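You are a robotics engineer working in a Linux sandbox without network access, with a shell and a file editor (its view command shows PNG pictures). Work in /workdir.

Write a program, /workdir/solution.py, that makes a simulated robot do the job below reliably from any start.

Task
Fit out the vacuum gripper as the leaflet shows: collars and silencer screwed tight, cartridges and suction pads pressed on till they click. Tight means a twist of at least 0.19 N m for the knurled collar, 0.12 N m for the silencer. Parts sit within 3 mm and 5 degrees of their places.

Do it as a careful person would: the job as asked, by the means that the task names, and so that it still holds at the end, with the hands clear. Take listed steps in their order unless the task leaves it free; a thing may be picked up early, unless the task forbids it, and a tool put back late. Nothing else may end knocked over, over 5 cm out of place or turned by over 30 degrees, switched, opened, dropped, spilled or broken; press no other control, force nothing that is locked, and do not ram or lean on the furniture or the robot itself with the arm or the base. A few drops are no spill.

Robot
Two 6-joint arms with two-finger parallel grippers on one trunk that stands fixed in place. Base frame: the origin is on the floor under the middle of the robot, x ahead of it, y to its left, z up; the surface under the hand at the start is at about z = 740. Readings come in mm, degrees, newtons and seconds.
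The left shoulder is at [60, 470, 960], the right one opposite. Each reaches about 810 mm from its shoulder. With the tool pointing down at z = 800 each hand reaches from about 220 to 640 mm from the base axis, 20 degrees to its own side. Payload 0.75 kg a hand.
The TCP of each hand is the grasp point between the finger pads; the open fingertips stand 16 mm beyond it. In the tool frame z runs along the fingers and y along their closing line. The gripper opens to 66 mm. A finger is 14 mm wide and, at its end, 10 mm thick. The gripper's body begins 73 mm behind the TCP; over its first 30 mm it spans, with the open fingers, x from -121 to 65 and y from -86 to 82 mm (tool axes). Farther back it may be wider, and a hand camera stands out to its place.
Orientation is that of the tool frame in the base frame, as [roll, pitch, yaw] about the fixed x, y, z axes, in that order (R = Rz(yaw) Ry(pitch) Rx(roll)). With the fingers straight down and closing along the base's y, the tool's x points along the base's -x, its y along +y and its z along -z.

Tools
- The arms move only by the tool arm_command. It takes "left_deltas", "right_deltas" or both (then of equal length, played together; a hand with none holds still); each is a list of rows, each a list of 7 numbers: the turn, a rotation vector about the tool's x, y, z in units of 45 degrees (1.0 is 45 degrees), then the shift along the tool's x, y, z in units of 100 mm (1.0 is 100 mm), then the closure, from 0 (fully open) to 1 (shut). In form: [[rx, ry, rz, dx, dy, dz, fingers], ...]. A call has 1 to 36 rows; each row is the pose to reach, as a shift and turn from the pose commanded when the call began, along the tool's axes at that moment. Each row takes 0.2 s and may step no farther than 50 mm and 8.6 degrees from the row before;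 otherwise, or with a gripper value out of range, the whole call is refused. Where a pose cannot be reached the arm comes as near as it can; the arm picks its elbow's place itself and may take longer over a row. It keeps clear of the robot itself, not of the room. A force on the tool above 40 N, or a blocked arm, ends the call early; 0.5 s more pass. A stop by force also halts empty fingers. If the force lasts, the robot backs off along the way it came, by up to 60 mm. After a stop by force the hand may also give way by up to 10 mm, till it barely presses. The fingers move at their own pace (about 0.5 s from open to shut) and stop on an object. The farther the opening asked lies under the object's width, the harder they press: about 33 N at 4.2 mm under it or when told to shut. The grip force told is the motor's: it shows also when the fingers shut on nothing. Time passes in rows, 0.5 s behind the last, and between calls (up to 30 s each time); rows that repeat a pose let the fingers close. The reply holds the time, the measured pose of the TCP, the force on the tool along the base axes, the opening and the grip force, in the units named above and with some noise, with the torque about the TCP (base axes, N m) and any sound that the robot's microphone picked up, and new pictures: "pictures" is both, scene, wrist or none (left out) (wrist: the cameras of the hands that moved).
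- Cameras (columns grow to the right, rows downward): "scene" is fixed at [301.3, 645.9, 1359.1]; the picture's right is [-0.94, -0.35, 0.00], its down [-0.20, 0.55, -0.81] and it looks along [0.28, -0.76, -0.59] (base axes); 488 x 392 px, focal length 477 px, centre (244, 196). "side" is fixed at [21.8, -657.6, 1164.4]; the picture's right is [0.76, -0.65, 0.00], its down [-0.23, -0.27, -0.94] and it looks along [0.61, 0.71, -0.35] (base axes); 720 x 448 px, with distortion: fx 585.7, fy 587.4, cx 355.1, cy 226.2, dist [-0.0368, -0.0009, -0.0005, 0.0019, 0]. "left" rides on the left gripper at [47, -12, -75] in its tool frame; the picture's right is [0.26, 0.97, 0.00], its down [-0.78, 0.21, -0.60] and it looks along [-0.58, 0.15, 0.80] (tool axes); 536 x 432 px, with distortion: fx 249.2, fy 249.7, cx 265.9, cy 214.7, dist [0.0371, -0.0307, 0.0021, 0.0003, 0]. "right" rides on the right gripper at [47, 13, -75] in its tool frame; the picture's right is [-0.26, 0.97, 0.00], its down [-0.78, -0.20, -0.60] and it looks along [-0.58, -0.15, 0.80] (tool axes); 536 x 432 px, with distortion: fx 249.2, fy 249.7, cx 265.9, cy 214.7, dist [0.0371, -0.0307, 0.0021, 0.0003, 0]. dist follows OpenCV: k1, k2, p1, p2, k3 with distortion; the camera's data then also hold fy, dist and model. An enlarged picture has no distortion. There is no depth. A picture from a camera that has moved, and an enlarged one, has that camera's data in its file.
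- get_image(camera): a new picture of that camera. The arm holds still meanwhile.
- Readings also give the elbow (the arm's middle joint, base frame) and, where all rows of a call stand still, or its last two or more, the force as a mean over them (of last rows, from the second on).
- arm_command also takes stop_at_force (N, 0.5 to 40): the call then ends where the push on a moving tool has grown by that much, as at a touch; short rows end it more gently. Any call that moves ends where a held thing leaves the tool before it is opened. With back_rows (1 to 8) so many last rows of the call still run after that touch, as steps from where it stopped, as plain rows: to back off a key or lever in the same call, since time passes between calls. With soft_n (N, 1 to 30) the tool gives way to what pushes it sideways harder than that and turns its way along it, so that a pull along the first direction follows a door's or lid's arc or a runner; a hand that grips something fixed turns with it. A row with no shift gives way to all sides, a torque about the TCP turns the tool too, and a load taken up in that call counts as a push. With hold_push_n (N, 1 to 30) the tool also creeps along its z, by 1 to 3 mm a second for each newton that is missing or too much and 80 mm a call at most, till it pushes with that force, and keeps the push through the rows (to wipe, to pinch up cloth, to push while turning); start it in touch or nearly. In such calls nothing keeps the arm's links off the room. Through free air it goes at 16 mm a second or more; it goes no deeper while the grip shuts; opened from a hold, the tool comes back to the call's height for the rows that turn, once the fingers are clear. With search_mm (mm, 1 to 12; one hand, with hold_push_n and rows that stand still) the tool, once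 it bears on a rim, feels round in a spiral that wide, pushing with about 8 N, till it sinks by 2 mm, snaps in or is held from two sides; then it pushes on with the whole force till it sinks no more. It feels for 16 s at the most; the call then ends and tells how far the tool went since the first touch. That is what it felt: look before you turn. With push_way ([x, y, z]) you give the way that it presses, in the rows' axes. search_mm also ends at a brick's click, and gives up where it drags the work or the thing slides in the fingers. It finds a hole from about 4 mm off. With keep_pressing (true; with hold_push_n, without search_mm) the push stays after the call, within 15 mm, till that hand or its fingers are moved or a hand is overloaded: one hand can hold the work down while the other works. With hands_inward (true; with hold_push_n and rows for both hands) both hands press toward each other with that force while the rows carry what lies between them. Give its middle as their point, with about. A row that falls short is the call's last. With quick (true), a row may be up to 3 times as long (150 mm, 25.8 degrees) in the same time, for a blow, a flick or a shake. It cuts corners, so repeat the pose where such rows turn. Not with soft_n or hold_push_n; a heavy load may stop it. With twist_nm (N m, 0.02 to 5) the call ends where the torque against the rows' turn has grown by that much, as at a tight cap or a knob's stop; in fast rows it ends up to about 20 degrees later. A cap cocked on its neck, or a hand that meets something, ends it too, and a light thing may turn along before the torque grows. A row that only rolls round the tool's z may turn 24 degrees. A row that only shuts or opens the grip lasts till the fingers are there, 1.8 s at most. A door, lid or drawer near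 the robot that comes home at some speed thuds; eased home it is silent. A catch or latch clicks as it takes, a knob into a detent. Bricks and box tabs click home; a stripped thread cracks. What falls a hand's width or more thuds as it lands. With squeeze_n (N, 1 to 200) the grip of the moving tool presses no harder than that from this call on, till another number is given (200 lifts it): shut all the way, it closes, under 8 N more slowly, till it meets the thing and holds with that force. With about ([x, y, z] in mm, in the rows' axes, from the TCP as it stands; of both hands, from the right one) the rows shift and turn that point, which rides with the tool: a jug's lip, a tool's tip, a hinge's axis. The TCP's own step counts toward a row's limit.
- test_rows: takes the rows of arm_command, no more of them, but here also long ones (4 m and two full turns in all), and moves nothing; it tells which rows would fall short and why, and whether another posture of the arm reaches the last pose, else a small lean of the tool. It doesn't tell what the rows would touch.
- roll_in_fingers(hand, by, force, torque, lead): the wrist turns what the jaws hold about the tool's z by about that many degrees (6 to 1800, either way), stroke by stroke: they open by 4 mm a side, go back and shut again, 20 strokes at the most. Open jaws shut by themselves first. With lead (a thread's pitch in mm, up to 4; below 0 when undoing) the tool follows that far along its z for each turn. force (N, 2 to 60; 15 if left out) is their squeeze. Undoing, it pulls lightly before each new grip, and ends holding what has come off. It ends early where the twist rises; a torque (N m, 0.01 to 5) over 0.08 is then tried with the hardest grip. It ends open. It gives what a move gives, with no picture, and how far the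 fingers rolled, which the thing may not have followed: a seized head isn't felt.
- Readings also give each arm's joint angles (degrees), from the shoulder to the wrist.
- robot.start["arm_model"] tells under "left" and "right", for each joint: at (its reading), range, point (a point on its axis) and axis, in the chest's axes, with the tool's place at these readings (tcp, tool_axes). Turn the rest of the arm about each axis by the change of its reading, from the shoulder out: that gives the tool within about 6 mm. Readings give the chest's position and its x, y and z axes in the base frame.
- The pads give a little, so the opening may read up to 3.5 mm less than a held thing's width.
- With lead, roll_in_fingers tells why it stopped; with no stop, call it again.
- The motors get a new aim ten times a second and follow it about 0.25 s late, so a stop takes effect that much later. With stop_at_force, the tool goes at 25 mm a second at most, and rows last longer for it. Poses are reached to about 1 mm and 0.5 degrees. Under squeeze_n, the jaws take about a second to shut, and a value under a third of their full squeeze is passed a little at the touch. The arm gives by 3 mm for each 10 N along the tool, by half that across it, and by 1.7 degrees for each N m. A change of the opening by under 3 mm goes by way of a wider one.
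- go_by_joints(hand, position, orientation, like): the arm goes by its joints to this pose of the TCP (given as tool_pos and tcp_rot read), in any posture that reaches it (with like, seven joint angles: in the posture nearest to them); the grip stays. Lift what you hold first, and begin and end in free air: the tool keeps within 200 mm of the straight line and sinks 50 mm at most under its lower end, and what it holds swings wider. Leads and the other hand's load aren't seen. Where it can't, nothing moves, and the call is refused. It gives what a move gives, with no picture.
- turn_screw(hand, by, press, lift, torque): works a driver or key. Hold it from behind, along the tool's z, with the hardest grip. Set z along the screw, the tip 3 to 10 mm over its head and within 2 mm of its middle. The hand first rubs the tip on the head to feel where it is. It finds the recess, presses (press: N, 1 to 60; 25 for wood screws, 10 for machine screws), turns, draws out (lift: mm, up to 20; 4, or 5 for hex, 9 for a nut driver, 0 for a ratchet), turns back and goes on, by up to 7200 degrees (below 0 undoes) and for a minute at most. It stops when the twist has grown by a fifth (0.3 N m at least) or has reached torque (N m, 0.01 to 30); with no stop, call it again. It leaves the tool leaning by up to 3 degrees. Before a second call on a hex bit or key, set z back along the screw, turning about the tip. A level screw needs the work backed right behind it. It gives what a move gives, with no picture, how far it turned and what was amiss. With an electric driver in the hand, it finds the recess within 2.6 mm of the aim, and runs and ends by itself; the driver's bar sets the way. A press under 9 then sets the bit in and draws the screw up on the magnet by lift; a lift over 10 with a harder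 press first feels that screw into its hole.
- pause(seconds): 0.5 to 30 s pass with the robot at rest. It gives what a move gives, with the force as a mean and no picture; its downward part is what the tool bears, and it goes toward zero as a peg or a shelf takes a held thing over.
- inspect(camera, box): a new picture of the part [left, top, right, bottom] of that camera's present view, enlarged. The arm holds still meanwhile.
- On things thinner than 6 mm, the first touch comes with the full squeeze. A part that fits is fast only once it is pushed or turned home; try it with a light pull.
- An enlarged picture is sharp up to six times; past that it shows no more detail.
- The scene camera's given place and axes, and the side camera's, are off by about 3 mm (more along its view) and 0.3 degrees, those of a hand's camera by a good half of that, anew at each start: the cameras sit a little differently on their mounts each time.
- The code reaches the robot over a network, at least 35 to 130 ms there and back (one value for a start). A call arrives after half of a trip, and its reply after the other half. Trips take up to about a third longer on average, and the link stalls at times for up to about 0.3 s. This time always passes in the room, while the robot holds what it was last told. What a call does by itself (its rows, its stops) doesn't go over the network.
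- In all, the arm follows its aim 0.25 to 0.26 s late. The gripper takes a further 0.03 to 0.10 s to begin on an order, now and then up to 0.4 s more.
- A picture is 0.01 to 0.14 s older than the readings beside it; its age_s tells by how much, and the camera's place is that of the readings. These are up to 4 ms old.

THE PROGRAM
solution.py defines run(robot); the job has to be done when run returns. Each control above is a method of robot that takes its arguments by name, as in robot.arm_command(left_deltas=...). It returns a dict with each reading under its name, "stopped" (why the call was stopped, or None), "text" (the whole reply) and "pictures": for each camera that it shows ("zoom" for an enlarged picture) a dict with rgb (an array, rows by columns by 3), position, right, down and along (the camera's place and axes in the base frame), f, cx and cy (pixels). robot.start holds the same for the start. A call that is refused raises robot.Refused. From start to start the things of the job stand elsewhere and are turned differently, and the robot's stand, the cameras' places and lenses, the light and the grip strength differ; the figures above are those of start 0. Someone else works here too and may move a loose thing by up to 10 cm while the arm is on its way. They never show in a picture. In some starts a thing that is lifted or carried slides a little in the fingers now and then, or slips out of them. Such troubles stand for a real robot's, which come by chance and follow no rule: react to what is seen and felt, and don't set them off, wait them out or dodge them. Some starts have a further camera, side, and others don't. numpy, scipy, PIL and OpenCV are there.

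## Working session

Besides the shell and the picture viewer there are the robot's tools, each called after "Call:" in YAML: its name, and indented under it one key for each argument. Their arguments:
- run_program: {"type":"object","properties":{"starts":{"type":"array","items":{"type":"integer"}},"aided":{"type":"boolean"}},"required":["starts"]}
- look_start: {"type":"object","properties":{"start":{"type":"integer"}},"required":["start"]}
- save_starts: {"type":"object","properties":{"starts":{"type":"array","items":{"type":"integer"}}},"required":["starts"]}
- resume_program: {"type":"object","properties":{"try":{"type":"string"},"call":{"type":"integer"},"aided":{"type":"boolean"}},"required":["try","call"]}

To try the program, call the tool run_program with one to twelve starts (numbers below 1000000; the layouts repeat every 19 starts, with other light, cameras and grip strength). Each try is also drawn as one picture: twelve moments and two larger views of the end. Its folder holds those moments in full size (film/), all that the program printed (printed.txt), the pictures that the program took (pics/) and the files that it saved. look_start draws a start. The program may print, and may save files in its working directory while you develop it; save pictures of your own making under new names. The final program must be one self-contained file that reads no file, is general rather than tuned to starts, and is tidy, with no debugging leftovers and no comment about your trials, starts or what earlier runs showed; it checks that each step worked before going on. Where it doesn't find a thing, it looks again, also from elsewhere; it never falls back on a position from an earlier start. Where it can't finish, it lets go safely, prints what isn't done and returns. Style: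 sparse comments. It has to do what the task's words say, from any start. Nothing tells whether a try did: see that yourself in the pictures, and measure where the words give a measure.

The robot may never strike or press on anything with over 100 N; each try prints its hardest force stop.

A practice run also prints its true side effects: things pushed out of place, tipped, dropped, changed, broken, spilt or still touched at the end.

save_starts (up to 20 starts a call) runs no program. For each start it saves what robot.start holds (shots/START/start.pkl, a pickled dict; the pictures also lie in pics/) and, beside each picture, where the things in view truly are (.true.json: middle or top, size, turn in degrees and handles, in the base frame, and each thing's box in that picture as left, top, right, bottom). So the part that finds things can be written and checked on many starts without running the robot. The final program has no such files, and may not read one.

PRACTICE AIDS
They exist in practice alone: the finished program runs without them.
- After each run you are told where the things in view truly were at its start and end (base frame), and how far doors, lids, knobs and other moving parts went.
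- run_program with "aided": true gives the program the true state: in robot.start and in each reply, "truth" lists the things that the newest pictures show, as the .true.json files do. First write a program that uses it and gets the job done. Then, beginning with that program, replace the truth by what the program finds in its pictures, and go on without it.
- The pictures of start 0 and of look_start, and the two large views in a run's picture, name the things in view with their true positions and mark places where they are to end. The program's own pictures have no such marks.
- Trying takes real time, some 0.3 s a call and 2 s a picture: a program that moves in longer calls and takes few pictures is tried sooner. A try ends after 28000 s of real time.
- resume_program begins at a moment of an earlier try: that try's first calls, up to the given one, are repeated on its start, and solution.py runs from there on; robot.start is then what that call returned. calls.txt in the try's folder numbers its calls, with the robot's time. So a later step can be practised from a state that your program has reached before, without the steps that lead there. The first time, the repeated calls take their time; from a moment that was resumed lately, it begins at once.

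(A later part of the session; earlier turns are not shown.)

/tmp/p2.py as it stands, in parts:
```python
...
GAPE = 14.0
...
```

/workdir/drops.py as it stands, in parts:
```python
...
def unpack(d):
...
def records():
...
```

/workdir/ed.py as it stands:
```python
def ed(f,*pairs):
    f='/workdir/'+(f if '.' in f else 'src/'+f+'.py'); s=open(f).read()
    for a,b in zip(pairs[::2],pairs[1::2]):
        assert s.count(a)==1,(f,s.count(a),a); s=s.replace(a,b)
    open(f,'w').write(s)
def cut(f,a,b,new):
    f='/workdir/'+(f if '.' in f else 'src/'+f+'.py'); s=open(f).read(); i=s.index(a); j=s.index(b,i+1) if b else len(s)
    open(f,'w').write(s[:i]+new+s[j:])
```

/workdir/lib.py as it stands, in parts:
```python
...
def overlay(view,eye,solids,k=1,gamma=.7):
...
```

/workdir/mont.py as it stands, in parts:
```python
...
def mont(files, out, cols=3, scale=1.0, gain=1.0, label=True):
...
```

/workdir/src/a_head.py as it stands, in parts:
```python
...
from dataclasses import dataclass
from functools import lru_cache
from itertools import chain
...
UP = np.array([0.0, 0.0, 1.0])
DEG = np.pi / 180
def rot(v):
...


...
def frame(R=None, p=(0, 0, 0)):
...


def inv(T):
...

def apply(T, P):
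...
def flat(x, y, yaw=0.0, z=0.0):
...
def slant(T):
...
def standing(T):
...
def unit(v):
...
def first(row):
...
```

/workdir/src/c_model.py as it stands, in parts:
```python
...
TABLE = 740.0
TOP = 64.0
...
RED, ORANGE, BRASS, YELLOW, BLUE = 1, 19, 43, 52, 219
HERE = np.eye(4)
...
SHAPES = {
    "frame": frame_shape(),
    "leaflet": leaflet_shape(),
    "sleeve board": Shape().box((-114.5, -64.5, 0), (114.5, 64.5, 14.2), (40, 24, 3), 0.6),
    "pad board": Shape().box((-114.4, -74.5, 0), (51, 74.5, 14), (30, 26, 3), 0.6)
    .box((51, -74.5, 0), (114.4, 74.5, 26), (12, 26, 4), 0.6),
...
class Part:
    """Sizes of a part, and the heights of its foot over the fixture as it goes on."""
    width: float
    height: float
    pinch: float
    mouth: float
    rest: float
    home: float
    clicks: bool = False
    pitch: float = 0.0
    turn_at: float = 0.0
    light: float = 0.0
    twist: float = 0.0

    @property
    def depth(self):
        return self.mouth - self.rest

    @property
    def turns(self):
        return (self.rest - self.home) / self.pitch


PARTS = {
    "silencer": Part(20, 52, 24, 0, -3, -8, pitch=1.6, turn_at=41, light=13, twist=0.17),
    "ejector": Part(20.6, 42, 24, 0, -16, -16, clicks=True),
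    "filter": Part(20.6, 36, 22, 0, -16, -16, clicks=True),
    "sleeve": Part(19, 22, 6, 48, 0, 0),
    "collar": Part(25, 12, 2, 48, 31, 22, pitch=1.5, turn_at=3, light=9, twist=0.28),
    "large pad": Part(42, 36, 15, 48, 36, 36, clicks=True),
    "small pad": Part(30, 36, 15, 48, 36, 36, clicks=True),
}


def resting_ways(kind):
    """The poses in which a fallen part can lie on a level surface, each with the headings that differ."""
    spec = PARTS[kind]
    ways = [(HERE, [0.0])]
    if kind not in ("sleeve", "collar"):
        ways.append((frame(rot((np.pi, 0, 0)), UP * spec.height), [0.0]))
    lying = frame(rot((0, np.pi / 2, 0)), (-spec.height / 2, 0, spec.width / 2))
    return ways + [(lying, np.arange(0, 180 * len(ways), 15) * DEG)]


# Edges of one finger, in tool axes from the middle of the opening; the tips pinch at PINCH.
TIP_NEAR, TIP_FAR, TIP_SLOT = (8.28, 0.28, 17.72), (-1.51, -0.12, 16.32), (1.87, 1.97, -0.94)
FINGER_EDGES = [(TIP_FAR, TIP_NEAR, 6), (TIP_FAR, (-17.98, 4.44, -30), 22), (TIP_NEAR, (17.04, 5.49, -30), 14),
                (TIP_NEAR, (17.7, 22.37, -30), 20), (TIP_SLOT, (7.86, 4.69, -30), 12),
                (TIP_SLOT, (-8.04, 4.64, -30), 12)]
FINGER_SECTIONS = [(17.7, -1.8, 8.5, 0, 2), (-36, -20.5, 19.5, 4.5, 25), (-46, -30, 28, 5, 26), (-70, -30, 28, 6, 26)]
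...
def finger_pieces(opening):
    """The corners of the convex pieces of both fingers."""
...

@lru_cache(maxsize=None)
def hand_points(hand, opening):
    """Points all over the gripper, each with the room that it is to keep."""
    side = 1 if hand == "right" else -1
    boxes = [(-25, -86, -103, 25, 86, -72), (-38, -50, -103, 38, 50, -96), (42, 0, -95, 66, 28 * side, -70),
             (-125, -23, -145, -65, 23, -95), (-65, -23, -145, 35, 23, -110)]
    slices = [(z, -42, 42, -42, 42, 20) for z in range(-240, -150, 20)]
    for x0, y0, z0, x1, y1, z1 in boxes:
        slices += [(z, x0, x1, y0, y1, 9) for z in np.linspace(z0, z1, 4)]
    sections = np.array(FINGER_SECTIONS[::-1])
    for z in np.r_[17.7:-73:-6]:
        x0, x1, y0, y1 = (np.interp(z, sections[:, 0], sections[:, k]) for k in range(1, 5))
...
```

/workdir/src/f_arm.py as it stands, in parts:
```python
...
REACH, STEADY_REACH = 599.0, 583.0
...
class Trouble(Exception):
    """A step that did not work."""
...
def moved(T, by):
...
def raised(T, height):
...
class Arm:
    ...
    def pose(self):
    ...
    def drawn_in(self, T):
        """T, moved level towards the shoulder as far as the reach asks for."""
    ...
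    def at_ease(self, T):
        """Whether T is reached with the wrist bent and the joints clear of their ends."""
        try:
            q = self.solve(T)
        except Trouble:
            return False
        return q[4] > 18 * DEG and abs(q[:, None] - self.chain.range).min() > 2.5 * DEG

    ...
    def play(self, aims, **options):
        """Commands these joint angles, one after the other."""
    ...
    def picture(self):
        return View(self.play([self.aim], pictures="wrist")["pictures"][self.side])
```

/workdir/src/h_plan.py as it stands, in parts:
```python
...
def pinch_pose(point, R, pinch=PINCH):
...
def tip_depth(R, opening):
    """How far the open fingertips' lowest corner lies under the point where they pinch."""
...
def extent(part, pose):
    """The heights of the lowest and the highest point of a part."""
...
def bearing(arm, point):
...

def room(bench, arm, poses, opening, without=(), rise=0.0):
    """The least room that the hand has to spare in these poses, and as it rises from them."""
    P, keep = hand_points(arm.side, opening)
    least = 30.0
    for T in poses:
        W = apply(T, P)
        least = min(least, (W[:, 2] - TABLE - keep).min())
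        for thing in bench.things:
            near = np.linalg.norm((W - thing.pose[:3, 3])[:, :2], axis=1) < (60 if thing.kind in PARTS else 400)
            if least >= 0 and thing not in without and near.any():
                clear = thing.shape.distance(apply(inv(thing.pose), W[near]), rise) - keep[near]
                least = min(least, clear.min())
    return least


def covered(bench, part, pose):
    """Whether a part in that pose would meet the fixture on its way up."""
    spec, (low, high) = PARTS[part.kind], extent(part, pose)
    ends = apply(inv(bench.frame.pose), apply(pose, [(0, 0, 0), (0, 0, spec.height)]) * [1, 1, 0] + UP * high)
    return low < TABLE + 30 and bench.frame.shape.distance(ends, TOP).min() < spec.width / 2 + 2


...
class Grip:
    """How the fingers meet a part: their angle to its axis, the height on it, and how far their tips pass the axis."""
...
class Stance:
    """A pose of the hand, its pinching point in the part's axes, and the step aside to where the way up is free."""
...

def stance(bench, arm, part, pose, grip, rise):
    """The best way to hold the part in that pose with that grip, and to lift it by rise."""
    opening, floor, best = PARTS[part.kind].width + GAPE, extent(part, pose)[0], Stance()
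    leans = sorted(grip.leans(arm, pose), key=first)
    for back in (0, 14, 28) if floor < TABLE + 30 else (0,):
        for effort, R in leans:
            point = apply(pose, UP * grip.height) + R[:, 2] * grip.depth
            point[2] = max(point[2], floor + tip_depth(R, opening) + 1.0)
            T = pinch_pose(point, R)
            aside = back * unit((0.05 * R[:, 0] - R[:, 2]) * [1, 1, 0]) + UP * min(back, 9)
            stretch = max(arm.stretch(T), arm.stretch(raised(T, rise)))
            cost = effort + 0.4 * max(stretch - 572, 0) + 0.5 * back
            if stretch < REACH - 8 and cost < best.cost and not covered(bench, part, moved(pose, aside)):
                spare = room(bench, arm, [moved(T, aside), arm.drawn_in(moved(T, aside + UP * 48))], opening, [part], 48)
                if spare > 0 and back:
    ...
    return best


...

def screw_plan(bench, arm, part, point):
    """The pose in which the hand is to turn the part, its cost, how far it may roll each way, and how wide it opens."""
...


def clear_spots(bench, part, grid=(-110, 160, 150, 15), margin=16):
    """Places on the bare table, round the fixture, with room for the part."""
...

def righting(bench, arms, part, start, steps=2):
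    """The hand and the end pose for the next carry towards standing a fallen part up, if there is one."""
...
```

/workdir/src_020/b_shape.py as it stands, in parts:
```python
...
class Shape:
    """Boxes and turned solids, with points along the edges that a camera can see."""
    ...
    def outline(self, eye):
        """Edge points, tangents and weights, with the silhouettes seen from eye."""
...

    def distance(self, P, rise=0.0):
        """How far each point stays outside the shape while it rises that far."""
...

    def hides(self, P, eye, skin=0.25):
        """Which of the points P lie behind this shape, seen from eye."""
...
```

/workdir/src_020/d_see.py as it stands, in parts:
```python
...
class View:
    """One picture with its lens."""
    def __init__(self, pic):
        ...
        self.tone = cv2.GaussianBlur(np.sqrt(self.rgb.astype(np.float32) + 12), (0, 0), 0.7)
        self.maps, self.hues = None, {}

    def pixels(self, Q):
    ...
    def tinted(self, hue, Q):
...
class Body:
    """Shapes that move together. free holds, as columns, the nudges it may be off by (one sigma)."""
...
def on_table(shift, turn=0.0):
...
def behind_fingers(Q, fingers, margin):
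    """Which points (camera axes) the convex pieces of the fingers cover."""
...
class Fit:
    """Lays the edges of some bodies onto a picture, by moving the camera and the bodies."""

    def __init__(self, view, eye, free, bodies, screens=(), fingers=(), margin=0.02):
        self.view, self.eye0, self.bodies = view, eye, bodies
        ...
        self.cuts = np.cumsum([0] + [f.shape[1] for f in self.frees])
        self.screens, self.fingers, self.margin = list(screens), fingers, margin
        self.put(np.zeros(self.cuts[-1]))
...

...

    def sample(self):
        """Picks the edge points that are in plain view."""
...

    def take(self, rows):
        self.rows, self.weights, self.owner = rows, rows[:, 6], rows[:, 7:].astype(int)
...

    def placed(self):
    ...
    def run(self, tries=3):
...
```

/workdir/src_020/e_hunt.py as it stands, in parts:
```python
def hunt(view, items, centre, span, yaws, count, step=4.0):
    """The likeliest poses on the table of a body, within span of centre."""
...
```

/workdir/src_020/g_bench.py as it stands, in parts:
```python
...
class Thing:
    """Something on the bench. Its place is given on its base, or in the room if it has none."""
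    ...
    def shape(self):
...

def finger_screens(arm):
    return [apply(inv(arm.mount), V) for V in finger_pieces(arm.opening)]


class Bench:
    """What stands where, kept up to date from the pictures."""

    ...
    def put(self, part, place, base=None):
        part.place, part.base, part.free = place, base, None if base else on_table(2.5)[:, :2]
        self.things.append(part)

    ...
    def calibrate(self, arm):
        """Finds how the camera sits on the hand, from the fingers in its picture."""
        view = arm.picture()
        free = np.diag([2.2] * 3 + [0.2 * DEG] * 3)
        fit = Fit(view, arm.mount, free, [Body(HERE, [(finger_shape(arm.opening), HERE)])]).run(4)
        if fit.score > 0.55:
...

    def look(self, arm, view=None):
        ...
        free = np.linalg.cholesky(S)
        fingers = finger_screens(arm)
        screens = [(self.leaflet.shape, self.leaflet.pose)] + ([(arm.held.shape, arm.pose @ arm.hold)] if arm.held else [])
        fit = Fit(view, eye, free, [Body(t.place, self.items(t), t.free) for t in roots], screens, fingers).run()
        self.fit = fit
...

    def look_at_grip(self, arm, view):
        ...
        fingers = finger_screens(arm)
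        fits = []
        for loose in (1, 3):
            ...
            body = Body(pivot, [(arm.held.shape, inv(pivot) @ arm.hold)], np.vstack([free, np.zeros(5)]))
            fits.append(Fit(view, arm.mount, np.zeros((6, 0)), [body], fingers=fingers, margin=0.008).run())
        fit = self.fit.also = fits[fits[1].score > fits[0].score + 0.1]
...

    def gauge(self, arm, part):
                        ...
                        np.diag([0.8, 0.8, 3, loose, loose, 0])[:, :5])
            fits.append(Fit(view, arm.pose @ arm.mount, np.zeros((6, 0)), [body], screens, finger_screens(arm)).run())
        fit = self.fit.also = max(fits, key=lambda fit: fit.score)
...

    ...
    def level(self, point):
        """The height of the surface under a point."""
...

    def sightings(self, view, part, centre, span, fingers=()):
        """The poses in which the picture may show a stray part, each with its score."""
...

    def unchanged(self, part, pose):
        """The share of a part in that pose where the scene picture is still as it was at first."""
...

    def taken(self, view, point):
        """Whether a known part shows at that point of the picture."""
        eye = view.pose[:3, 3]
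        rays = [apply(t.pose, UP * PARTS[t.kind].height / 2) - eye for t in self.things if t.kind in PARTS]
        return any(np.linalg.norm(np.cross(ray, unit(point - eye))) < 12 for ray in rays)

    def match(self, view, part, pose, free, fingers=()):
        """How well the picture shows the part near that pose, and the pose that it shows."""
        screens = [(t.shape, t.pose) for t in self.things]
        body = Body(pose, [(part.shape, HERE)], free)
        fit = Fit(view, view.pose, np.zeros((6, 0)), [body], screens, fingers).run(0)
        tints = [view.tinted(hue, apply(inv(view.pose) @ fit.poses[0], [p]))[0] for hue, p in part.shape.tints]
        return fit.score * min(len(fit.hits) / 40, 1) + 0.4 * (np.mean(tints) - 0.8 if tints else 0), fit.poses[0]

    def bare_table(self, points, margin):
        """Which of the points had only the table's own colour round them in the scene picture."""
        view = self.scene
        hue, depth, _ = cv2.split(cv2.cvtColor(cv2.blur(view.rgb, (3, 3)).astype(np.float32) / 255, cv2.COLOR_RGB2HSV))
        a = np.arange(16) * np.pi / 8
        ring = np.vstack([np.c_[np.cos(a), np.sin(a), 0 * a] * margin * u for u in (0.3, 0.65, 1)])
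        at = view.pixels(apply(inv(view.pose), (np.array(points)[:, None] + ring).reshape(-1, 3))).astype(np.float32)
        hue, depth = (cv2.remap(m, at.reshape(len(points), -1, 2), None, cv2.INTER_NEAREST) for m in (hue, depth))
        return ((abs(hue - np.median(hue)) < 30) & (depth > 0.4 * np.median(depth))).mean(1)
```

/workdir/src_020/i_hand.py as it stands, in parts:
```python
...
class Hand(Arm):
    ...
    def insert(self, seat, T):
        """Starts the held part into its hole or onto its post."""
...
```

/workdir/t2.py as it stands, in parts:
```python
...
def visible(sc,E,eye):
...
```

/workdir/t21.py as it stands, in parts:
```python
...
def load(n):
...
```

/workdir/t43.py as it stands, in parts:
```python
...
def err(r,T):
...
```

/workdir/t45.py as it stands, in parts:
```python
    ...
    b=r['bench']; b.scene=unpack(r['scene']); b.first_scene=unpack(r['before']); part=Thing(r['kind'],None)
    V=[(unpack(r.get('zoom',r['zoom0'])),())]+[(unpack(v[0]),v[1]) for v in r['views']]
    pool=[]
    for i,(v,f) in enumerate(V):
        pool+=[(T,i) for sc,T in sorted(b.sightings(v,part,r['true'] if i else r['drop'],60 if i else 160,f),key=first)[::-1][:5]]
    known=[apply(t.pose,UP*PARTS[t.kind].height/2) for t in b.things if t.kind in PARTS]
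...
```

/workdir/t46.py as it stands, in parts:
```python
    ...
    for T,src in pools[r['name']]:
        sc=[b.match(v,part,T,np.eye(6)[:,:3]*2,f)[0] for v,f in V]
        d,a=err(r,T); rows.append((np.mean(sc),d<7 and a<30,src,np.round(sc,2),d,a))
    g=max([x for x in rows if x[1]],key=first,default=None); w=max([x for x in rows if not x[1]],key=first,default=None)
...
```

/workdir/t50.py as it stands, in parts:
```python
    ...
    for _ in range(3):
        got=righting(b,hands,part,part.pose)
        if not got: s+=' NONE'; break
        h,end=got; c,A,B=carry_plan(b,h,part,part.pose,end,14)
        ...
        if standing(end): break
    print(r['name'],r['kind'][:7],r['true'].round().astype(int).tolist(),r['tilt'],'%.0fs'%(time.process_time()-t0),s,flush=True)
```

```bash
cd /workdir; cat > /tmp/p4.py <<'E'
import sys; sys.path.insert(0,'/workdir')
from ed import *
cut('h_plan','def room(','def covered','''def room(bench, arm, poses, opening, without=(), rise=0.0):
    """The least room that the hand has to spare in these poses, and as it rises from them."""
    P, keep = hand_points(arm.side, opening)
    least = 30.0
    for T in poses:
        W = apply(T, P)
        least = min(least, (W[:, 2] - TABLE - keep).min())
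        for thing in bench.things:
            if least < 0:
                break
            if thing not in without:
                Q, (low, high) = apply(inv(thing.pose), W), thing.shape.bounds
                near = ((Q > low - (15, 15, 15 + rise)) & (Q < high + 15)).all(1)
                if near.any():
                    least = min(least, (thing.shape.distance(Q[near], rise) - keep[near]).min())
    return least


''')
ed('b_shape','''    def distance(self''','''    @cached_property
    def bounds(self):
        x, y, r0, z0, r1, z1, _ = self.cones.T
        r = np.maximum(r0, r1)
        b = np.vstack([self.boxes, self.blocks, np.c_[x - r, y - r, z0, x + r, y + r, z1]])
        return b[:, :3].min(0), b[:, 3:].max(0)

    def distance(self''')
ed('a_head','from functools import lru_cache','from functools import cached_property, lru_cache')
ed('f_arm','return q[4] > 18 * DEG and','return q[4] > 18 * DEG and abs(q[3]) < 95 * DEG and')
cut('h_plan','def stance(','def screw_plan','''def stance(bench, arm, part, pose, grip, rise, bound=np.inf, backs=(0,)):
    """The best way to hold the part in that pose with that grip, and to lift it by rise."""
    opening, floor, best = PARTS[part.kind].width + GAPE, extent(part, pose)[0], Stance(bound)
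    leans = sorted(grip.leans(arm, pose), key=first)
    for back in backs if floor < TABLE + 30 else (0,):
        for effort, R in leans:
            if effort + 0.5 * back >= best.cost:
                break
            point = apply(pose, UP * grip.height) + R[:, 2] * grip.depth
            point[2] = max(point[2], floor + tip_depth(R, opening) + 1.0)
            T = pinch_pose(point, R)
            aside = back * unit((0.05 * R[:, 0] - R[:, 2]) * [1, 1, 0]) + UP * min(back, 9)
            stretch = max(arm.stretch(T), arm.stretch(raised(T, rise)))
            cost = effort + 0.4 * max(stretch - 572, 0) + 0.5 * back
            if stretch < REACH - 8 and cost < best.cost and not covered(bench, part, moved(pose, aside)):
                spare = room(bench, arm, [moved(T, aside), arm.drawn_in(moved(T, aside + UP * 48))], opening, [part], 48)
                if spare > 0 and back:
                    spare = min(spare, room(bench, arm, [T, moved(T, aside / 2)], opening, [part]))
                cost += 2 * max(3 - spare, 0)
                if spare > 0 and cost < best.cost and arm.at_ease(T):
                    best = Stance(cost, T, apply(inv(pose), point), aside)
    return best


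def grips(part, start, end):
    """The grips, each with its cost, with which a part may be taken from one pose to the other."""
    spec = PARTS[part.kind]
    if standing(start) and standing(end):
        return [(tilt, Grip(tilt, spec.pinch)) for tilt in range(0, 52, 3)]
    height = spec.height - 6 if standing(end) else min(spec.height / 2, 8) if start[2, 2] < -0.7 else spec.height / 2
    return [(0, Grip(angle, height, 5)) for angle in range(-174, 180, 6)]


def carry_plan(bench, arm, part, start, end, rise, bound=np.inf):
    """The cheapest way for one hand to take the part from one pose to another: its cost, and the two stances."""
    best = (bound, None, None)
    for base, grip in grips(part, start, end):
        if base < best[0] and grip.leans(arm, end):
            A = stance(bench, arm, part, start, grip, 25, best[0] - base, (0, 14, 28))
            if A.pose is not None:
                B = stance(bench, arm, part, end, grip, rise, best[0] - base - A.cost)
                if B.pose is not None:
                    best = (base + A.cost + B.cost, A, B)
    return best


''')
cut('h_plan','def righting',None,'''def righting(bench, arms, part):
    """The next carry towards standing a fallen part up: the hand and the end pose.

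    Where that cannot be done as the part lies, it is first laid down where it can.
    """
    def works(arm, start, end):
        return carry_plan(bench, arm, part, start, end, 14)[1] is not None

    spots = clear_spots(bench, part, (-210, 160, 210, 30), 30)
    stages = [(arm, flat(*spot[:2], bearing(arm, spot), TABLE))
              for arm in sorted(arms, key=lambda arm: np.linalg.norm(arm.shoulder - part.pose[:3, 3]))
              for spot in sorted(spots, key=lambda p: abs(np.linalg.norm(arm.shoulder - p) - 520))[:12:2]]
    for arm, stage in stages:
        if works(arm, part.pose, stage):
            return arm, stage
    for arm, stage in stages:
        for turn in (90, -90, 150, -150, 0):
            lying = stage @ flat(0, 0, turn * DEG) @ resting_ways(part.kind)[-1][0]
            if works(arm, part.pose, lying) and works(arm, lying, stage):
                return arm, lying
    raise Trouble("the %s cannot be stood up" % part.kind)


''')
ed('t50.py','''        got=righting(b,hands,part,part.pose)
        if not got: s+=' NONE'; break''','''        try: got=righting(b,hands,part)
        except Trouble: s+=' NONE'; break''',"r['tilt'],'%.0fs'","r['tilt'],'ax%.0f'%((np.degrees(np.arctan2(T[1,2],T[0,2])-bearing(min(hands,key=lambda h:np.linalg.norm(h.shoulder-T[:3,3])),T[:3,3]))+180)%360-180),'%.0fs'")
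E
python3 /tmp/p4.py; (timeout 560 python3 t50.py 0 > o1.txt 2>&1 & timeout 560 python3 t50.py 1 > o2.txt 2>&1; wait); cat o1.txt o2.txt
```

```text
100.4 filter [617, -217, 764] 90 ax-43 2s  | r h19 t13c r12 q[6, 59, 38] > t13c r12 q[12, 34, -102] [403, -138] | r h27 t36l r0 q[-38, 67, -53] > t54c r0 q[88, 48, -142] [390, -126]
100.6 ejector [660, 54, 750] 90 ax149 8s  NONE
102.2 ejector [463, -64, 751] 90 ax43 2s  | r h21 t0c r0 q[0, 70, 138] > t0c r0 q[0, 50, 90] [262, -47] | r h33 t36l r0 q[-38, 66, -52] > t54c r0 q[-47, 85, 134] [243, -39]
103.1 filter [605, -229, 777] 91 ax-8 2s  | r h19 t13c r12 q[13, 67, 0] > t13c r12 q[12, 33, -103] [398, -142] | r h27 t36l r0 q[-38, 66, -53] > t54c r0 q[-47, 85, 134] [385, -129]
103.5 collar [410, 56, 752] 90 ax118 29s  NONE
104.0 sleeve [526, 256, 763] 90 ax122 0s  | l h13 t42l r0 q[59, 49, 61] > t48c r0 q[-84, 43, 137] [381, 122]
104.2 small p [441, -74, 758] 180 ax-136 30s  NONE
107.1 silence [454, -1, 750] 91 ax-77 10s  NONE
108.4 silence [673, -205, 776] 90 ax-57 2s  | r h29 t38c r12 q[-37, 49, 86] > t36c r0 q[39, 66, -125] [413, -146] | r h43 t36l r0 q[-37, 68, -53] > t54c r0 q[86, 48, -139] [395, -128]
115.1 sleeve [289, -71, 749] 90 ax68 1s  | r h13 t36l r0 q[-29, 80, -43] > t54c r0 q[-48, 86, 132] [290, -41]
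100.1 silence [580, -120, 750] 91 ax-47 13s  NONE
101.0 filter [604, -52, 751] 90 ax-90 8s  NONE
101.4 small p [456, -193, 768] 86 ax-19 3s  | r h19 t12c r0 q[-6, 38, 24] > t27c r24 q[41, 22, -134] [402, -118] | r h26 t48c r0 q[-46, 77, 130] > t42l r0 q[-34, 88, -48] [389, -106]
102.1 collar [227, -110, 752] 90 ax104 38s  NONE
102.3 large p [353, -167, 762] 92 ax79 17s  NONE
102.5 sleeve [516, 206, 749] 90 ax132 0s  | l h13 t36l r0 q[57, 39, 73] > t54c r0 q[-89, 48, 143] [242, 21]
103.6 ejector [491, -113, 751] 90 ax73 2s  | r h22 t17c r12 q[12, 41, -83]* > t17c r12 q[23, 35, -115] [401, -144] | r h33 t36l r0 q[-38, 67, -53] > t54c r0 q[-47, 85, 134] [385, -129]
104.3 ejector [658, 143, 751] 90 ax-96 8s  NONE
105.0 silence [551, -98, 750] 91 ax-53 11s  NONE
105.2 sleeve [631, 193, 763] 90 ax-173 5s  | l h9 t18l r0 q[-3, 51, -171] > t18l r0 q[23, 27, 126] [421, 160] | l h13 t36l r0 q[89, 22, 56] > t54c r0 q[-91, 48, 146] [417, 170]
106.1 large p [399, 44, 758] 180 ax-38 4s  NONE
107.6 ejector [532, -2, 751] 90 ax40 17s  NONE
108.5 ejector [485, -161, 756] 109 ax71 2s  | r h21 t0c r0 q[0, 60, 111] > t12c r12 q[0, 33, 89] [410, -142] | r h33 t36l r0 q[-38, 68, -54] > t54c r0 q[87, 48, -140] [395, -128]
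110.1 large p [635, -237, 758] 180 ax-112 7s  | r h11 t54c r0 q[61, 64, -108] > t38l r12 q[-21, 92, -11] [239, -57] | r h28 t30l r0 q[73, 20, 72] > t60c r0 q[-38, 105, 143] [241, -75]
110.3 filter [392, -369, 765] 90 ax-32 11s  | r h16 t24c r0 q[11, 66, -162] > t27c r12 q[-44, 39, 140] [286, -114] | r h26 t48c r0 q[-47, 71, 140] > t42l r0 q[35, 89, 49] [450, -166]
115.0 large p [611, 13, 759] 85 ax73 1s  | l h28 t38l r24 q[-10, 31, 154] > t60c r0 q[-93, 54, 148] [291, 49]
```

```bash
cd /workdir; cat > /tmp/p5.py <<'E'
import sys; sys.path.insert(0,'/workdir')
from ed import *
# ---- model
ed('c_model','''    twist: float = 0.0

''','''    twist: float = 0.0
    tight: float = 0.0
    hue: float = None
    painted: float = 99.0
    reversible: bool = False
    topples: float = 0.0

''')
cut('c_model','PARTS = {','# Edges of one finger','''PARTS = {
    "silencer": Part(20, 52, 24, 0, -3, -8, pitch=1.6, turn_at=41, light=13, twist=0.17, tight=0.135, hue=BRASS, painted=14),
    "ejector": Part(20.6, 42, 24, 0, -16, -16, clicks=True, hue=RED),
    "filter": Part(20.6, 36, 22, 0, -16, -16, clicks=True, hue=YELLOW),
    "sleeve": Part(19, 22, 6, 48, 0, 0, hue=BLUE, reversible=True, topples=12),
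    "collar": Part(25, 12, 2, 48, 31, 22, pitch=1.5, turn_at=3, light=9, twist=0.28, tight=0.21, hue=BRASS,
                   reversible=True, topples=28),
    "large pad": Part(42, 36, 15, 48, 36, 36, clicks=True),
    "small pad": Part(30, 36, 15, 48, 36, 36, clicks=True, hue=ORANGE),
}


def painted_points(kind):
    """Points all through that portion of a part which has its hue."""
    return np.array([(0.7 * r * x, 0.7 * r * y, z0 + u * (z1 - z0)) for _, _, r, z0, _, z1, _ in SHAPES[kind].cones
                     for x, y in ((1, 0), (0, 1), (-1, 0), (0, -1)) for u in (0.25, 0.75) if z1 <= PARTS[kind].painted])


def resting_ways(kind):
    """The poses in which a fallen part can lie on a level surface, each with the headings that differ."""
    spec = PARTS[kind]
    ways = [(HERE, [0.0])] + [(spec.upside_down, [0.0])] * (not spec.reversible)
    return ways + [(spec.lying, np.arange(0, 180 * len(ways), 15) * DEG)]


''')
ed('c_model','''        return (self.rest - self.home) / self.pitch
''','''        return (self.rest - self.home) / self.pitch

    @property
    def upside_down(self):
        return frame(rot((np.pi, 0, 0)), UP * self.height)

    @property
    def lying(self):
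        return frame(rot((0, np.pi / 2, 0)), (-self.height / 2, 0, self.width / 2))
''')
# ---- seeing
ed('d_see','''        self.maps, self.hues = None, {}
''','''        self.maps, self.hues, self.fingers = None, {}, ()
''')
cut('d_see','    def sample(self):','    def take(self','''    def visible(self, P, solids):
        """Which of the points are in the picture, and hidden by neither the fingers nor the solids."""
        Q = apply(inv(self.eye), P)
        uv = self.view.pixels(Q)
        seen = (Q[:, 2] > 20) & (uv > 4).all(1) & (uv < self.view.size - 5).all(1)
        seen &= ~behind_fingers(Q, self.view.fingers, self.margin)
        for shape, pose in solids:
            k, back = np.flatnonzero(seen), inv(pose)
            seen[k] = ~shape.hides(apply(back, P[k]), apply(back, self.eye[:3, 3]))
        return seen

    def sample(self):
        """Picks the edge points that are in plain view."""
        solids, rows = list(self.screens), [np.zeros((0, 9))]
        for i, (body, pose) in enumerate(zip(self.bodies, self.poses)):
            for j, (shape, place) in enumerate(body.items):
                solids.append((shape, pose @ place))
                e = shape.outline(apply(inv(pose @ place), self.eye[:3, 3]))
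                e = e[e[:, 6] > 0]
                rows.append(np.c_[apply(place, e[:, :3]), e[:, 3:6] @ place[:3, :3].T, e[:, 6],
                                  np.full(len(e), i), np.full(len(e), j)])
        self.take(np.vstack(rows))
        self.take(self.rows[self.visible(self.placed()[0], solids)])
        return len(self.rows) >= 12

''')
ed('d_see','screens=(), fingers=(), margin=0.02):','screens=(), margin=0.02):',
'self.screens, self.fingers, self.margin = list(screens), fingers, margin','self.screens, self.margin = list(screens), margin')
ed('f_arm','''        return View(self.play([self.aim], pictures="wrist")["pictures"][self.side])
''','''        view = View(self.play([self.aim], pictures="wrist")["pictures"][self.side])
        view.fingers = [apply(inv(self.mount), V) for V in finger_pieces(self.opening)]
        return view
''')
cut('g_bench','def finger_screens','class Bench','')
ed('g_bench','''        view = arm.picture()
        free = np.diag([2.2]''','''        view = arm.picture()
        view.fingers = ()
        free = np.diag([2.2]''',
'''        fingers = finger_screens(arm)
        screens =''','        screens =','for t in roots], screens, fingers).run()','for t in roots], screens).run()',
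'''        fingers = finger_screens(arm)
        fits = []''','        fits = []','[body], fingers=fingers, margin','[body], margin','screens, finger_screens(arm)).run()','screens).run()',
'''        part.place, part.base, part.free = place, base, None if base else on_table(2.5)[:, :2]
''','''        part.place, part.base, part.free = place, base, None if base else on_table(2.5, 5 * (slant(place) > 45))
''')
cut('g_bench','    def sightings(','    def unchanged','''    def sightings(self, view, part, centre, span):
        """The poses in which the picture may show a stray part, the likeliest first."""
        eye, found = view.pose[:3, 3], []
        for rest, yaws in resting_ways(part.kind):
            for pose in hunt(view, [(part.shape, rest)], centre, (span, span), yaws, 8, 2.5):
                for height in (0, 8, 14, 26, TOP):
                    foot = pose[:3, 3] + (eye - pose[:3, 3]) * height / (eye[2] - TABLE)
                    if abs(self.level(foot) - foot[2]) < 2:
                        T = frame(pose[:3, :3], foot) @ rest
                        score, weight, T = self.match(view, part, T, on_table(3, 8 * (len(yaws) > 1)))
                        found.append((score * min(2 * weight, 1) - 0.4 * self.unchanged(part, T), T))
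        return [T for _, T in sorted(found, key=first, reverse=True)]

''')
cut('g_bench','    def taken(','    def bare_table','''    def taken(self, view, point):
        """Whether a known part shows at that point of the picture."""
        eye = view.pose[:3, 3]
        rays = [apply(t.pose, UP * PARTS[t.kind].height / 2) - eye for t in self.things if t.kind in PARTS]
        return any(np.linalg.norm(np.cross(ray, unit(point - eye))) < 12 for ray in rays)

    def match(self, view, part, pose, free):
        """How well the picture shows the part near that pose, how much that counts, and the pose that it shows."""
        spec, screens = PARTS[part.kind], [(t.shape, t.pose) for t in self.things]
        fit = Fit(view, view.pose, np.zeros((6, 0)), [Body(pose, [(part.shape, HERE)], free)], screens).run(0)
        score, middle = fit.score, apply(fit.poses[0], UP * spec.height / 2)
        if not score or self.taken(view, middle):
            return 0.0, 0.0, pose
        if spec.hue:
            P = apply(fit.poses[0], painted_points(part.kind))
            P = P[fit.visible(P, screens)]
            if len(P):
                score += 0.5 * (view.tinted(spec.hue, apply(inv(view.pose), P)).mean() - 0.8)
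        sharp = view.focal[0] / np.linalg.norm(middle - view.pose[:3, 3])
        return score, min(len(fit.hits) / 45, 1) * min(sharp, 1) ** 2, fit.poses[0]

''')
E
python3 /tmp/p5.py
sed -i 's/V=\[(unpack(v\[0\]),v\[1\]) for v in r\[.views.\]\]/V=wviews(r)/' t46.py
cat >> drops.py <<'E'
def wviews(r):
    out=[]
    for d,f,_ in r['views']: v=unpack(d); v.fingers=f; out.append(v)
    return out
E
python3 - <<'E'
from ed import *
ed('t45.py',"V=[(unpack(r.get('zoom',r['zoom0'])),())]+[(unpack(v[0]),v[1]) for v in r['views']]","V=[unpack(r.get('zoom',r['zoom0']))]+wviews(r)","for i,(v,f) in enumerate(V)","for i,v in enumerate(V)",
"for sc,T in sorted(b.sightings(v,part,r['true'] if i else r['drop'],60 if i else 160,f),key=first)[::-1][:5]]","for T in b.sightings(v,part,r['true'] if i else r['drop'],60 if i else 160)[:5]]")
ed('t46.py',"sc=[b.match(v,part,T,np.eye(6)[:,:3]*2,f)[0] for v,f in V]","sc,w=np.array([b.match(v,part,T,np.eye(6)[:,:3]*2)[:2] for v in V]).T","rows.append((np.mean(sc),d<7 and a<30,src,np.round(sc,2),d,a))","rows.append(((sc@w+0.3*0.3)/(w.sum()+0.3),d<8 and a<30,src,'%s w%.1f'%(np.round(sc,2),w.sum()),d,a))")
E
(python3 t45.py 0 & python3 t45.py 1; wait); (python3 t46.py 0 > o1.txt & python3 t46.py 1 > o2.txt; wait); cat o1.txt o2.txt | grep '!!' | cut -c1-140;  cat o1.txt o2.txt | grep -v '!!' | awk -F'|' '{split($2,a," "); split($3,b," "); split($1,c," "); printf "%s %s/%s; ", c[2],a[1],b[1]}'
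```

```text
!! 101.1 silence 780 0 | 0.21 s2 [0.25 0.19 0.17] w2.5 d2 a0 | 0.39 s2 [0.4  0.48 0.26] w2.1 d18 a90
!! 102.0 silence 784 0 | 0.25 s-1 [0.15 0.18 0.4 ] w2.5 d4 a0 | 0.35 s0 [0.   0.   0.37] w0.8 d201 a180
!! 103.1 filter 777 91 | 0.56 s2 [0.5  0.59 0.66] w2.5 d1 a1 | 0.54 s1 [0.5  0.66 0.  ] w1.4 d32 a1
!! 103.3 silence 784 0 | 0.29 s-1 [0.22 0.19 0.47] w2.5 d2 a0 | 0.45 s1 [0.47 0.53 0.39] w2.3 d38 a90
!! 104.4 large p 759 33 | -- | 0.41 s1 [0.46 0.   0.43] w1.1 d26 a57
!! 104.6 filter 768 0 | -- | 0.73 s-1 [0.82 0.78 0.77] w2.4 d16 a0
!! 105.3 filter 768 0 | 0.74 s-1 [0.74 0.83 0.8 ] w2.4 d2 a0 | 0.75 s3 [0.77 0.79 0.91] w2.0 d42 a90
!! 106.2 small p 772 0 | 0.70 s-1 [0.71 0.75 0.78] w2.5 d4 a0 | 0.70 s3 [0.72 0.74 0.77] w2.4 d10 a0
!! 106.4 silence 784 0 | 0.18 s-1 [0.03 0.03 0.45] w2.5 d3 a0 | 0.40 s3 [0.38 0.34 0.68] w1.2 d58 a90
!! 107.1 silence 750 91 | 0.17 s2 [0.1  0.04 0.68] w1.7 d3 a1 | 0.62 s1 [0.64 0.81 0.  ] w0.7 d32 a91
!! 108.4 silence 776 90 | 0.63 s1 [0.71 0.66 0.68] w2.2 d2 a0 | 0.64 s3 [0.73 0.53 0.94] w0.7 d37 a0
!! 110.2 collar 746 0 | -- | 0.30 s0 [0. 0. 0.] w0.0 d66 a0
!! 101.2 ejector 771 2 | 0.71 s-1 [0.8  0.69 0.81] w2.4 d1 a2 | 0.68 s3 [0.78 0.76 0.86] w1.0 d43 a88
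!! 104.1 silence 784 0 | 0.25 s-1 [0.01 0.22 0.48] w2.5 d1 a0 | 0.30 s0 [0. 0. 0.] w0.0 d158 a0
!! 104.5 collar 764 23 | -- | 0.68 s3 [0.86 0.64 0.74] w2.3 d13 a23
!! 110.5 silence 830 0 | 0.39 s2 [0.31 0.27 0.62] w3.0 d1 a0 | 0.43 s1 [0.64 0.31 0.  ] w1.2 d78 a90
!! 115.2 silence 780 0 | 0.36 s2 [0.22 0.31 0.54] w2.5 d2 a0 | 0.43 s1 [0.74 0.38 0.  ] w0.4 d65 a0
small 0.82/0.42; collar 0.78/0.47; filter 0.67/0.55; ejector 0.66/0.56; sleeve 0.77/0.52; ejector 0.78/0.58; filter 0.73/0.60; collar 0.55/0.30; sleeve 0.79/0.43; small 0.79/0.60; large 0.74/0.34; ejector 0.81/0.67; sleeve 0.67/0.59; filter 0.72/0.64; filter 0.74/0.56; small 0.83/0.40; small 0.82/0.44; sleeve 0.79/0.58; small 0.76/0.63; collar 0.78/0.53; sleeve 0.75/0.53; sleeve 0.74/0.44; collar 0.63/0.37; ejector 0.71/0.62; silence 0.73/0.30; sleeve 0.76/0.48; large 0.67/0.33; filter 0.79/0.59; small 0.70/0.50; collar 0.84/0.53; collar 0.75/0.53; large 0.61/0.41; sleeve 0.71/0.42; large 0.79/0.33; small 0.79/0.43; sleeve 0.75/0.52; ejector 0.79/0.65; ejector 0.74/0.45; silence 0.69/0.34; sleeve 0.70/0.49; small 0.88/0.45; large 0.59/0.46; collar 0.77/0.46; ejector 0.74/0.61; sleeve 0.75/0.46; large 0.70/0.32; collar 0.82/0.49; ejector 0.71/0.40; sleeve 0.72/0.54; collar 0.83/0.63; ejector 0.66/0.59; large 0.53/0.45; filter 0.68/0.51; ejector 0.69/0.58; filter 0.79/0.67; small 0.79/0.44; large 0.67/0.45; filter 0.75/0.44; small 0.81/0.44; 
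```

```bash
cd /workdir; cat > /tmp/p6.py <<'E'
import sys; sys.path.insert(0,'/workdir')
from ed import *
cut('c_model','def painted_points','def resting_ways','''@lru_cache(maxsize=None)
def paint(kind):
    """Points all through that portion of a part which has its hue, and the shape of the rest."""
    cones, rest = SHAPES[kind].cones, Shape()
    painted = cones[:, 5] <= PARTS[kind].painted
    rest.cones = cones[~painted]
    return np.array([(0.7 * r * x, 0.7 * r * y, z0 + u * (z1 - z0)) for _, _, r, z0, _, z1, _ in cones[painted]
                     for x, y in ((1, 0), (0, 1), (-1, 0), (0, -1)) for u in (0.25, 0.75)]), rest


''')
ed('g_bench','''            P = apply(fit.poses[0], painted_points(part.kind))
            P = P[fit.visible(P, screens)]
            if len(P):''','''            points, rest = paint(part.kind)
            P = apply(fit.poses[0], points)
            P = P[fit.visible(P, screens + [(rest, fit.poses[0])])]
            if len(P) > 3:''',
'''                        found.append((score * min(2 * weight, 1) - 0.4 * self.unchanged(part, T), T))
''','''                        if self.vacant(part, T):
                            found.append((score * min(2 * weight, 1) - 0.4 * self.unchanged(part, T), T))
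''',
'''    def unchanged(''','''    def vacant(self, part, pose):
        """Whether the part's axis, in that pose, keeps out of all known things."""
        P = apply(pose, np.linspace(3, PARTS[part.kind].height - 3, 5)[:, None] * UP)
        return all(t.shape.distance(apply(inv(t.pose), P)).min() > 0 for t in self.things)

    def unchanged(''')
E
python3 /tmp/p6.py; (python3 t45.py 0 & python3 t45.py 1; wait); (python3 t46.py 0 > o1.txt & python3 t46.py 1 > o2.txt; wait); cat o1.txt o2.txt | grep -E '!!|silen' | cut -c1-140
```

```text
   101.1 silence 780 0 | 0.57 s2 [0.65 0.59 0.57] w2.5 d2 a0 | 0.44 s1 [0.65 0.31 0.51] w2.1 d16 a90
!! 102.0 silence 784 0 | 0.55 s-1 [0.54 0.58 0.61] w2.5 d4 a0 | 0.54 s3 [0.52 0.55 0.64] w2.6 d9 a0
!! 103.3 silence 784 0 | 0.60 s-1 [0.62 0.59 0.71] w2.5 d2 a0 | 0.61 s0 [0.64 0.61 0.69] w2.6 d9 a0
!! 104.4 large p 759 33 | -- | 0.41 s1 [0.46 0.   0.43] w1.1 d26 a57
!! 104.6 filter 768 0 | -- | 0.73 s-1 [0.82 0.78 0.77] w2.4 d16 a0
!! 105.3 filter 768 0 | 0.74 s-1 [0.74 0.83 0.8 ] w2.4 d2 a0 | 0.75 s3 [0.77 0.79 0.91] w2.0 d42 a90
!! 106.2 small p 772 0 | 0.70 s-1 [0.71 0.75 0.78] w2.5 d4 a0 | 0.70 s3 [0.72 0.74 0.77] w2.4 d10 a0
!! 106.4 silence 784 0 | 0.46 s-1 [0.42 0.42 0.62] w2.5 d3 a0 | 0.48 s3 [0.42 0.43 0.65] w2.6 d11 a0
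!! 107.1 silence 750 91 | -- | 0.61 s0 [0.8 0.6 0. ] w1.4 d13 a1
   108.4 silence 776 90 | 0.63 s1 [0.71 0.66 0.68] w2.2 d2 a0 | 0.39 s2 [0.46 0.42 0.34] w2.7 d35 a90
!! 110.2 collar 746 0 | -- | 0.30 s0 [0. 0. 0.] w0.0 d68 a90
   100.1 silence 750 91 | 0.73 s0 [0.8  0.82 0.75] w2.0 d2 a1 | 0.35 s0 [0.33 0.37 0.36] w2.5 d103 a91
!! 101.2 ejector 771 2 | 0.71 s-1 [0.8  0.69 0.81] w2.4 d1 a2 | 0.68 s3 [0.78 0.76 0.86] w1.0 d43 a88
!! 104.1 silence 784 0 | 0.55 s-1 [0.4  0.62 0.67] w2.5 d1 a0 | 0.53 s0 [0.43 0.58 0.65] w2.6 d9 a0
!! 104.5 collar 764 23 | -- | 0.68 s3 [0.86 0.64 0.74] w2.3 d13 a23
   105.0 silence 750 91 | 0.69 s2 [0.74 0.78 0.69] w2.1 d2 a1 | 0.36 s-1 [0.   0.38 0.  ] w0.9 d147 a91
   110.5 silence 830 0 | 0.67 s2 [0.71 0.67 0.73] w3.0 d1 a0 | 0.43 s2 [0.37 0.53 0.  ] w1.2 d76 a90
   115.2 silence 780 0 | 0.64 s3 [0.63 0.7  0.69] w2.5 d1 a0 | 0.36 s1 [0.41 0.38 0.33] w2.6 d18 a0
```

```bash
cd /workdir; cat > t51.py <<'E'
from t43 import *
pools=dict(pickle.load(open('v/pool0.pkl','rb'))+pickle.load(open('v/pool1.pkl','rb')))
ims=[]
for r in records():
    if r['name'] not in sys.argv[1].split(','): continue
    b=r['bench']; part=Thing(r['kind'],None); V=wviews(r)
    T=max([T for T,_ in pools[r['name']] if err(r,T)[0]>25],key=lambda T:sum(np.prod(b.match(v,part,T,np.eye(6)[:,:3]*2)[:2]) for v in V)); print(T[:3,3],T[:3,2],r['true'])
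    for v in V:
        im=overlay(v,v.pose,[(part.shape,T)],3); u=v.pixels(apply(inv(v.pose),[T[:3,3]]))[0]*3
        ims.append(cv2.getRectSubPix(im,(400,300),tuple(map(float,u))))
mont(ims,'v/a.png',3,label=False)
E
python3 t51.py 105.3,101.2
```

```text
[ 621.71 -250.06  750.3 ] [0.23 0.97 0.  ] [ 588.52 -230.62  771.  ]
[ 639.8  -280.74  750.3 ] [ 0.05 -1.    0.  ] [ 603.26 -291.16  768.  ]
```

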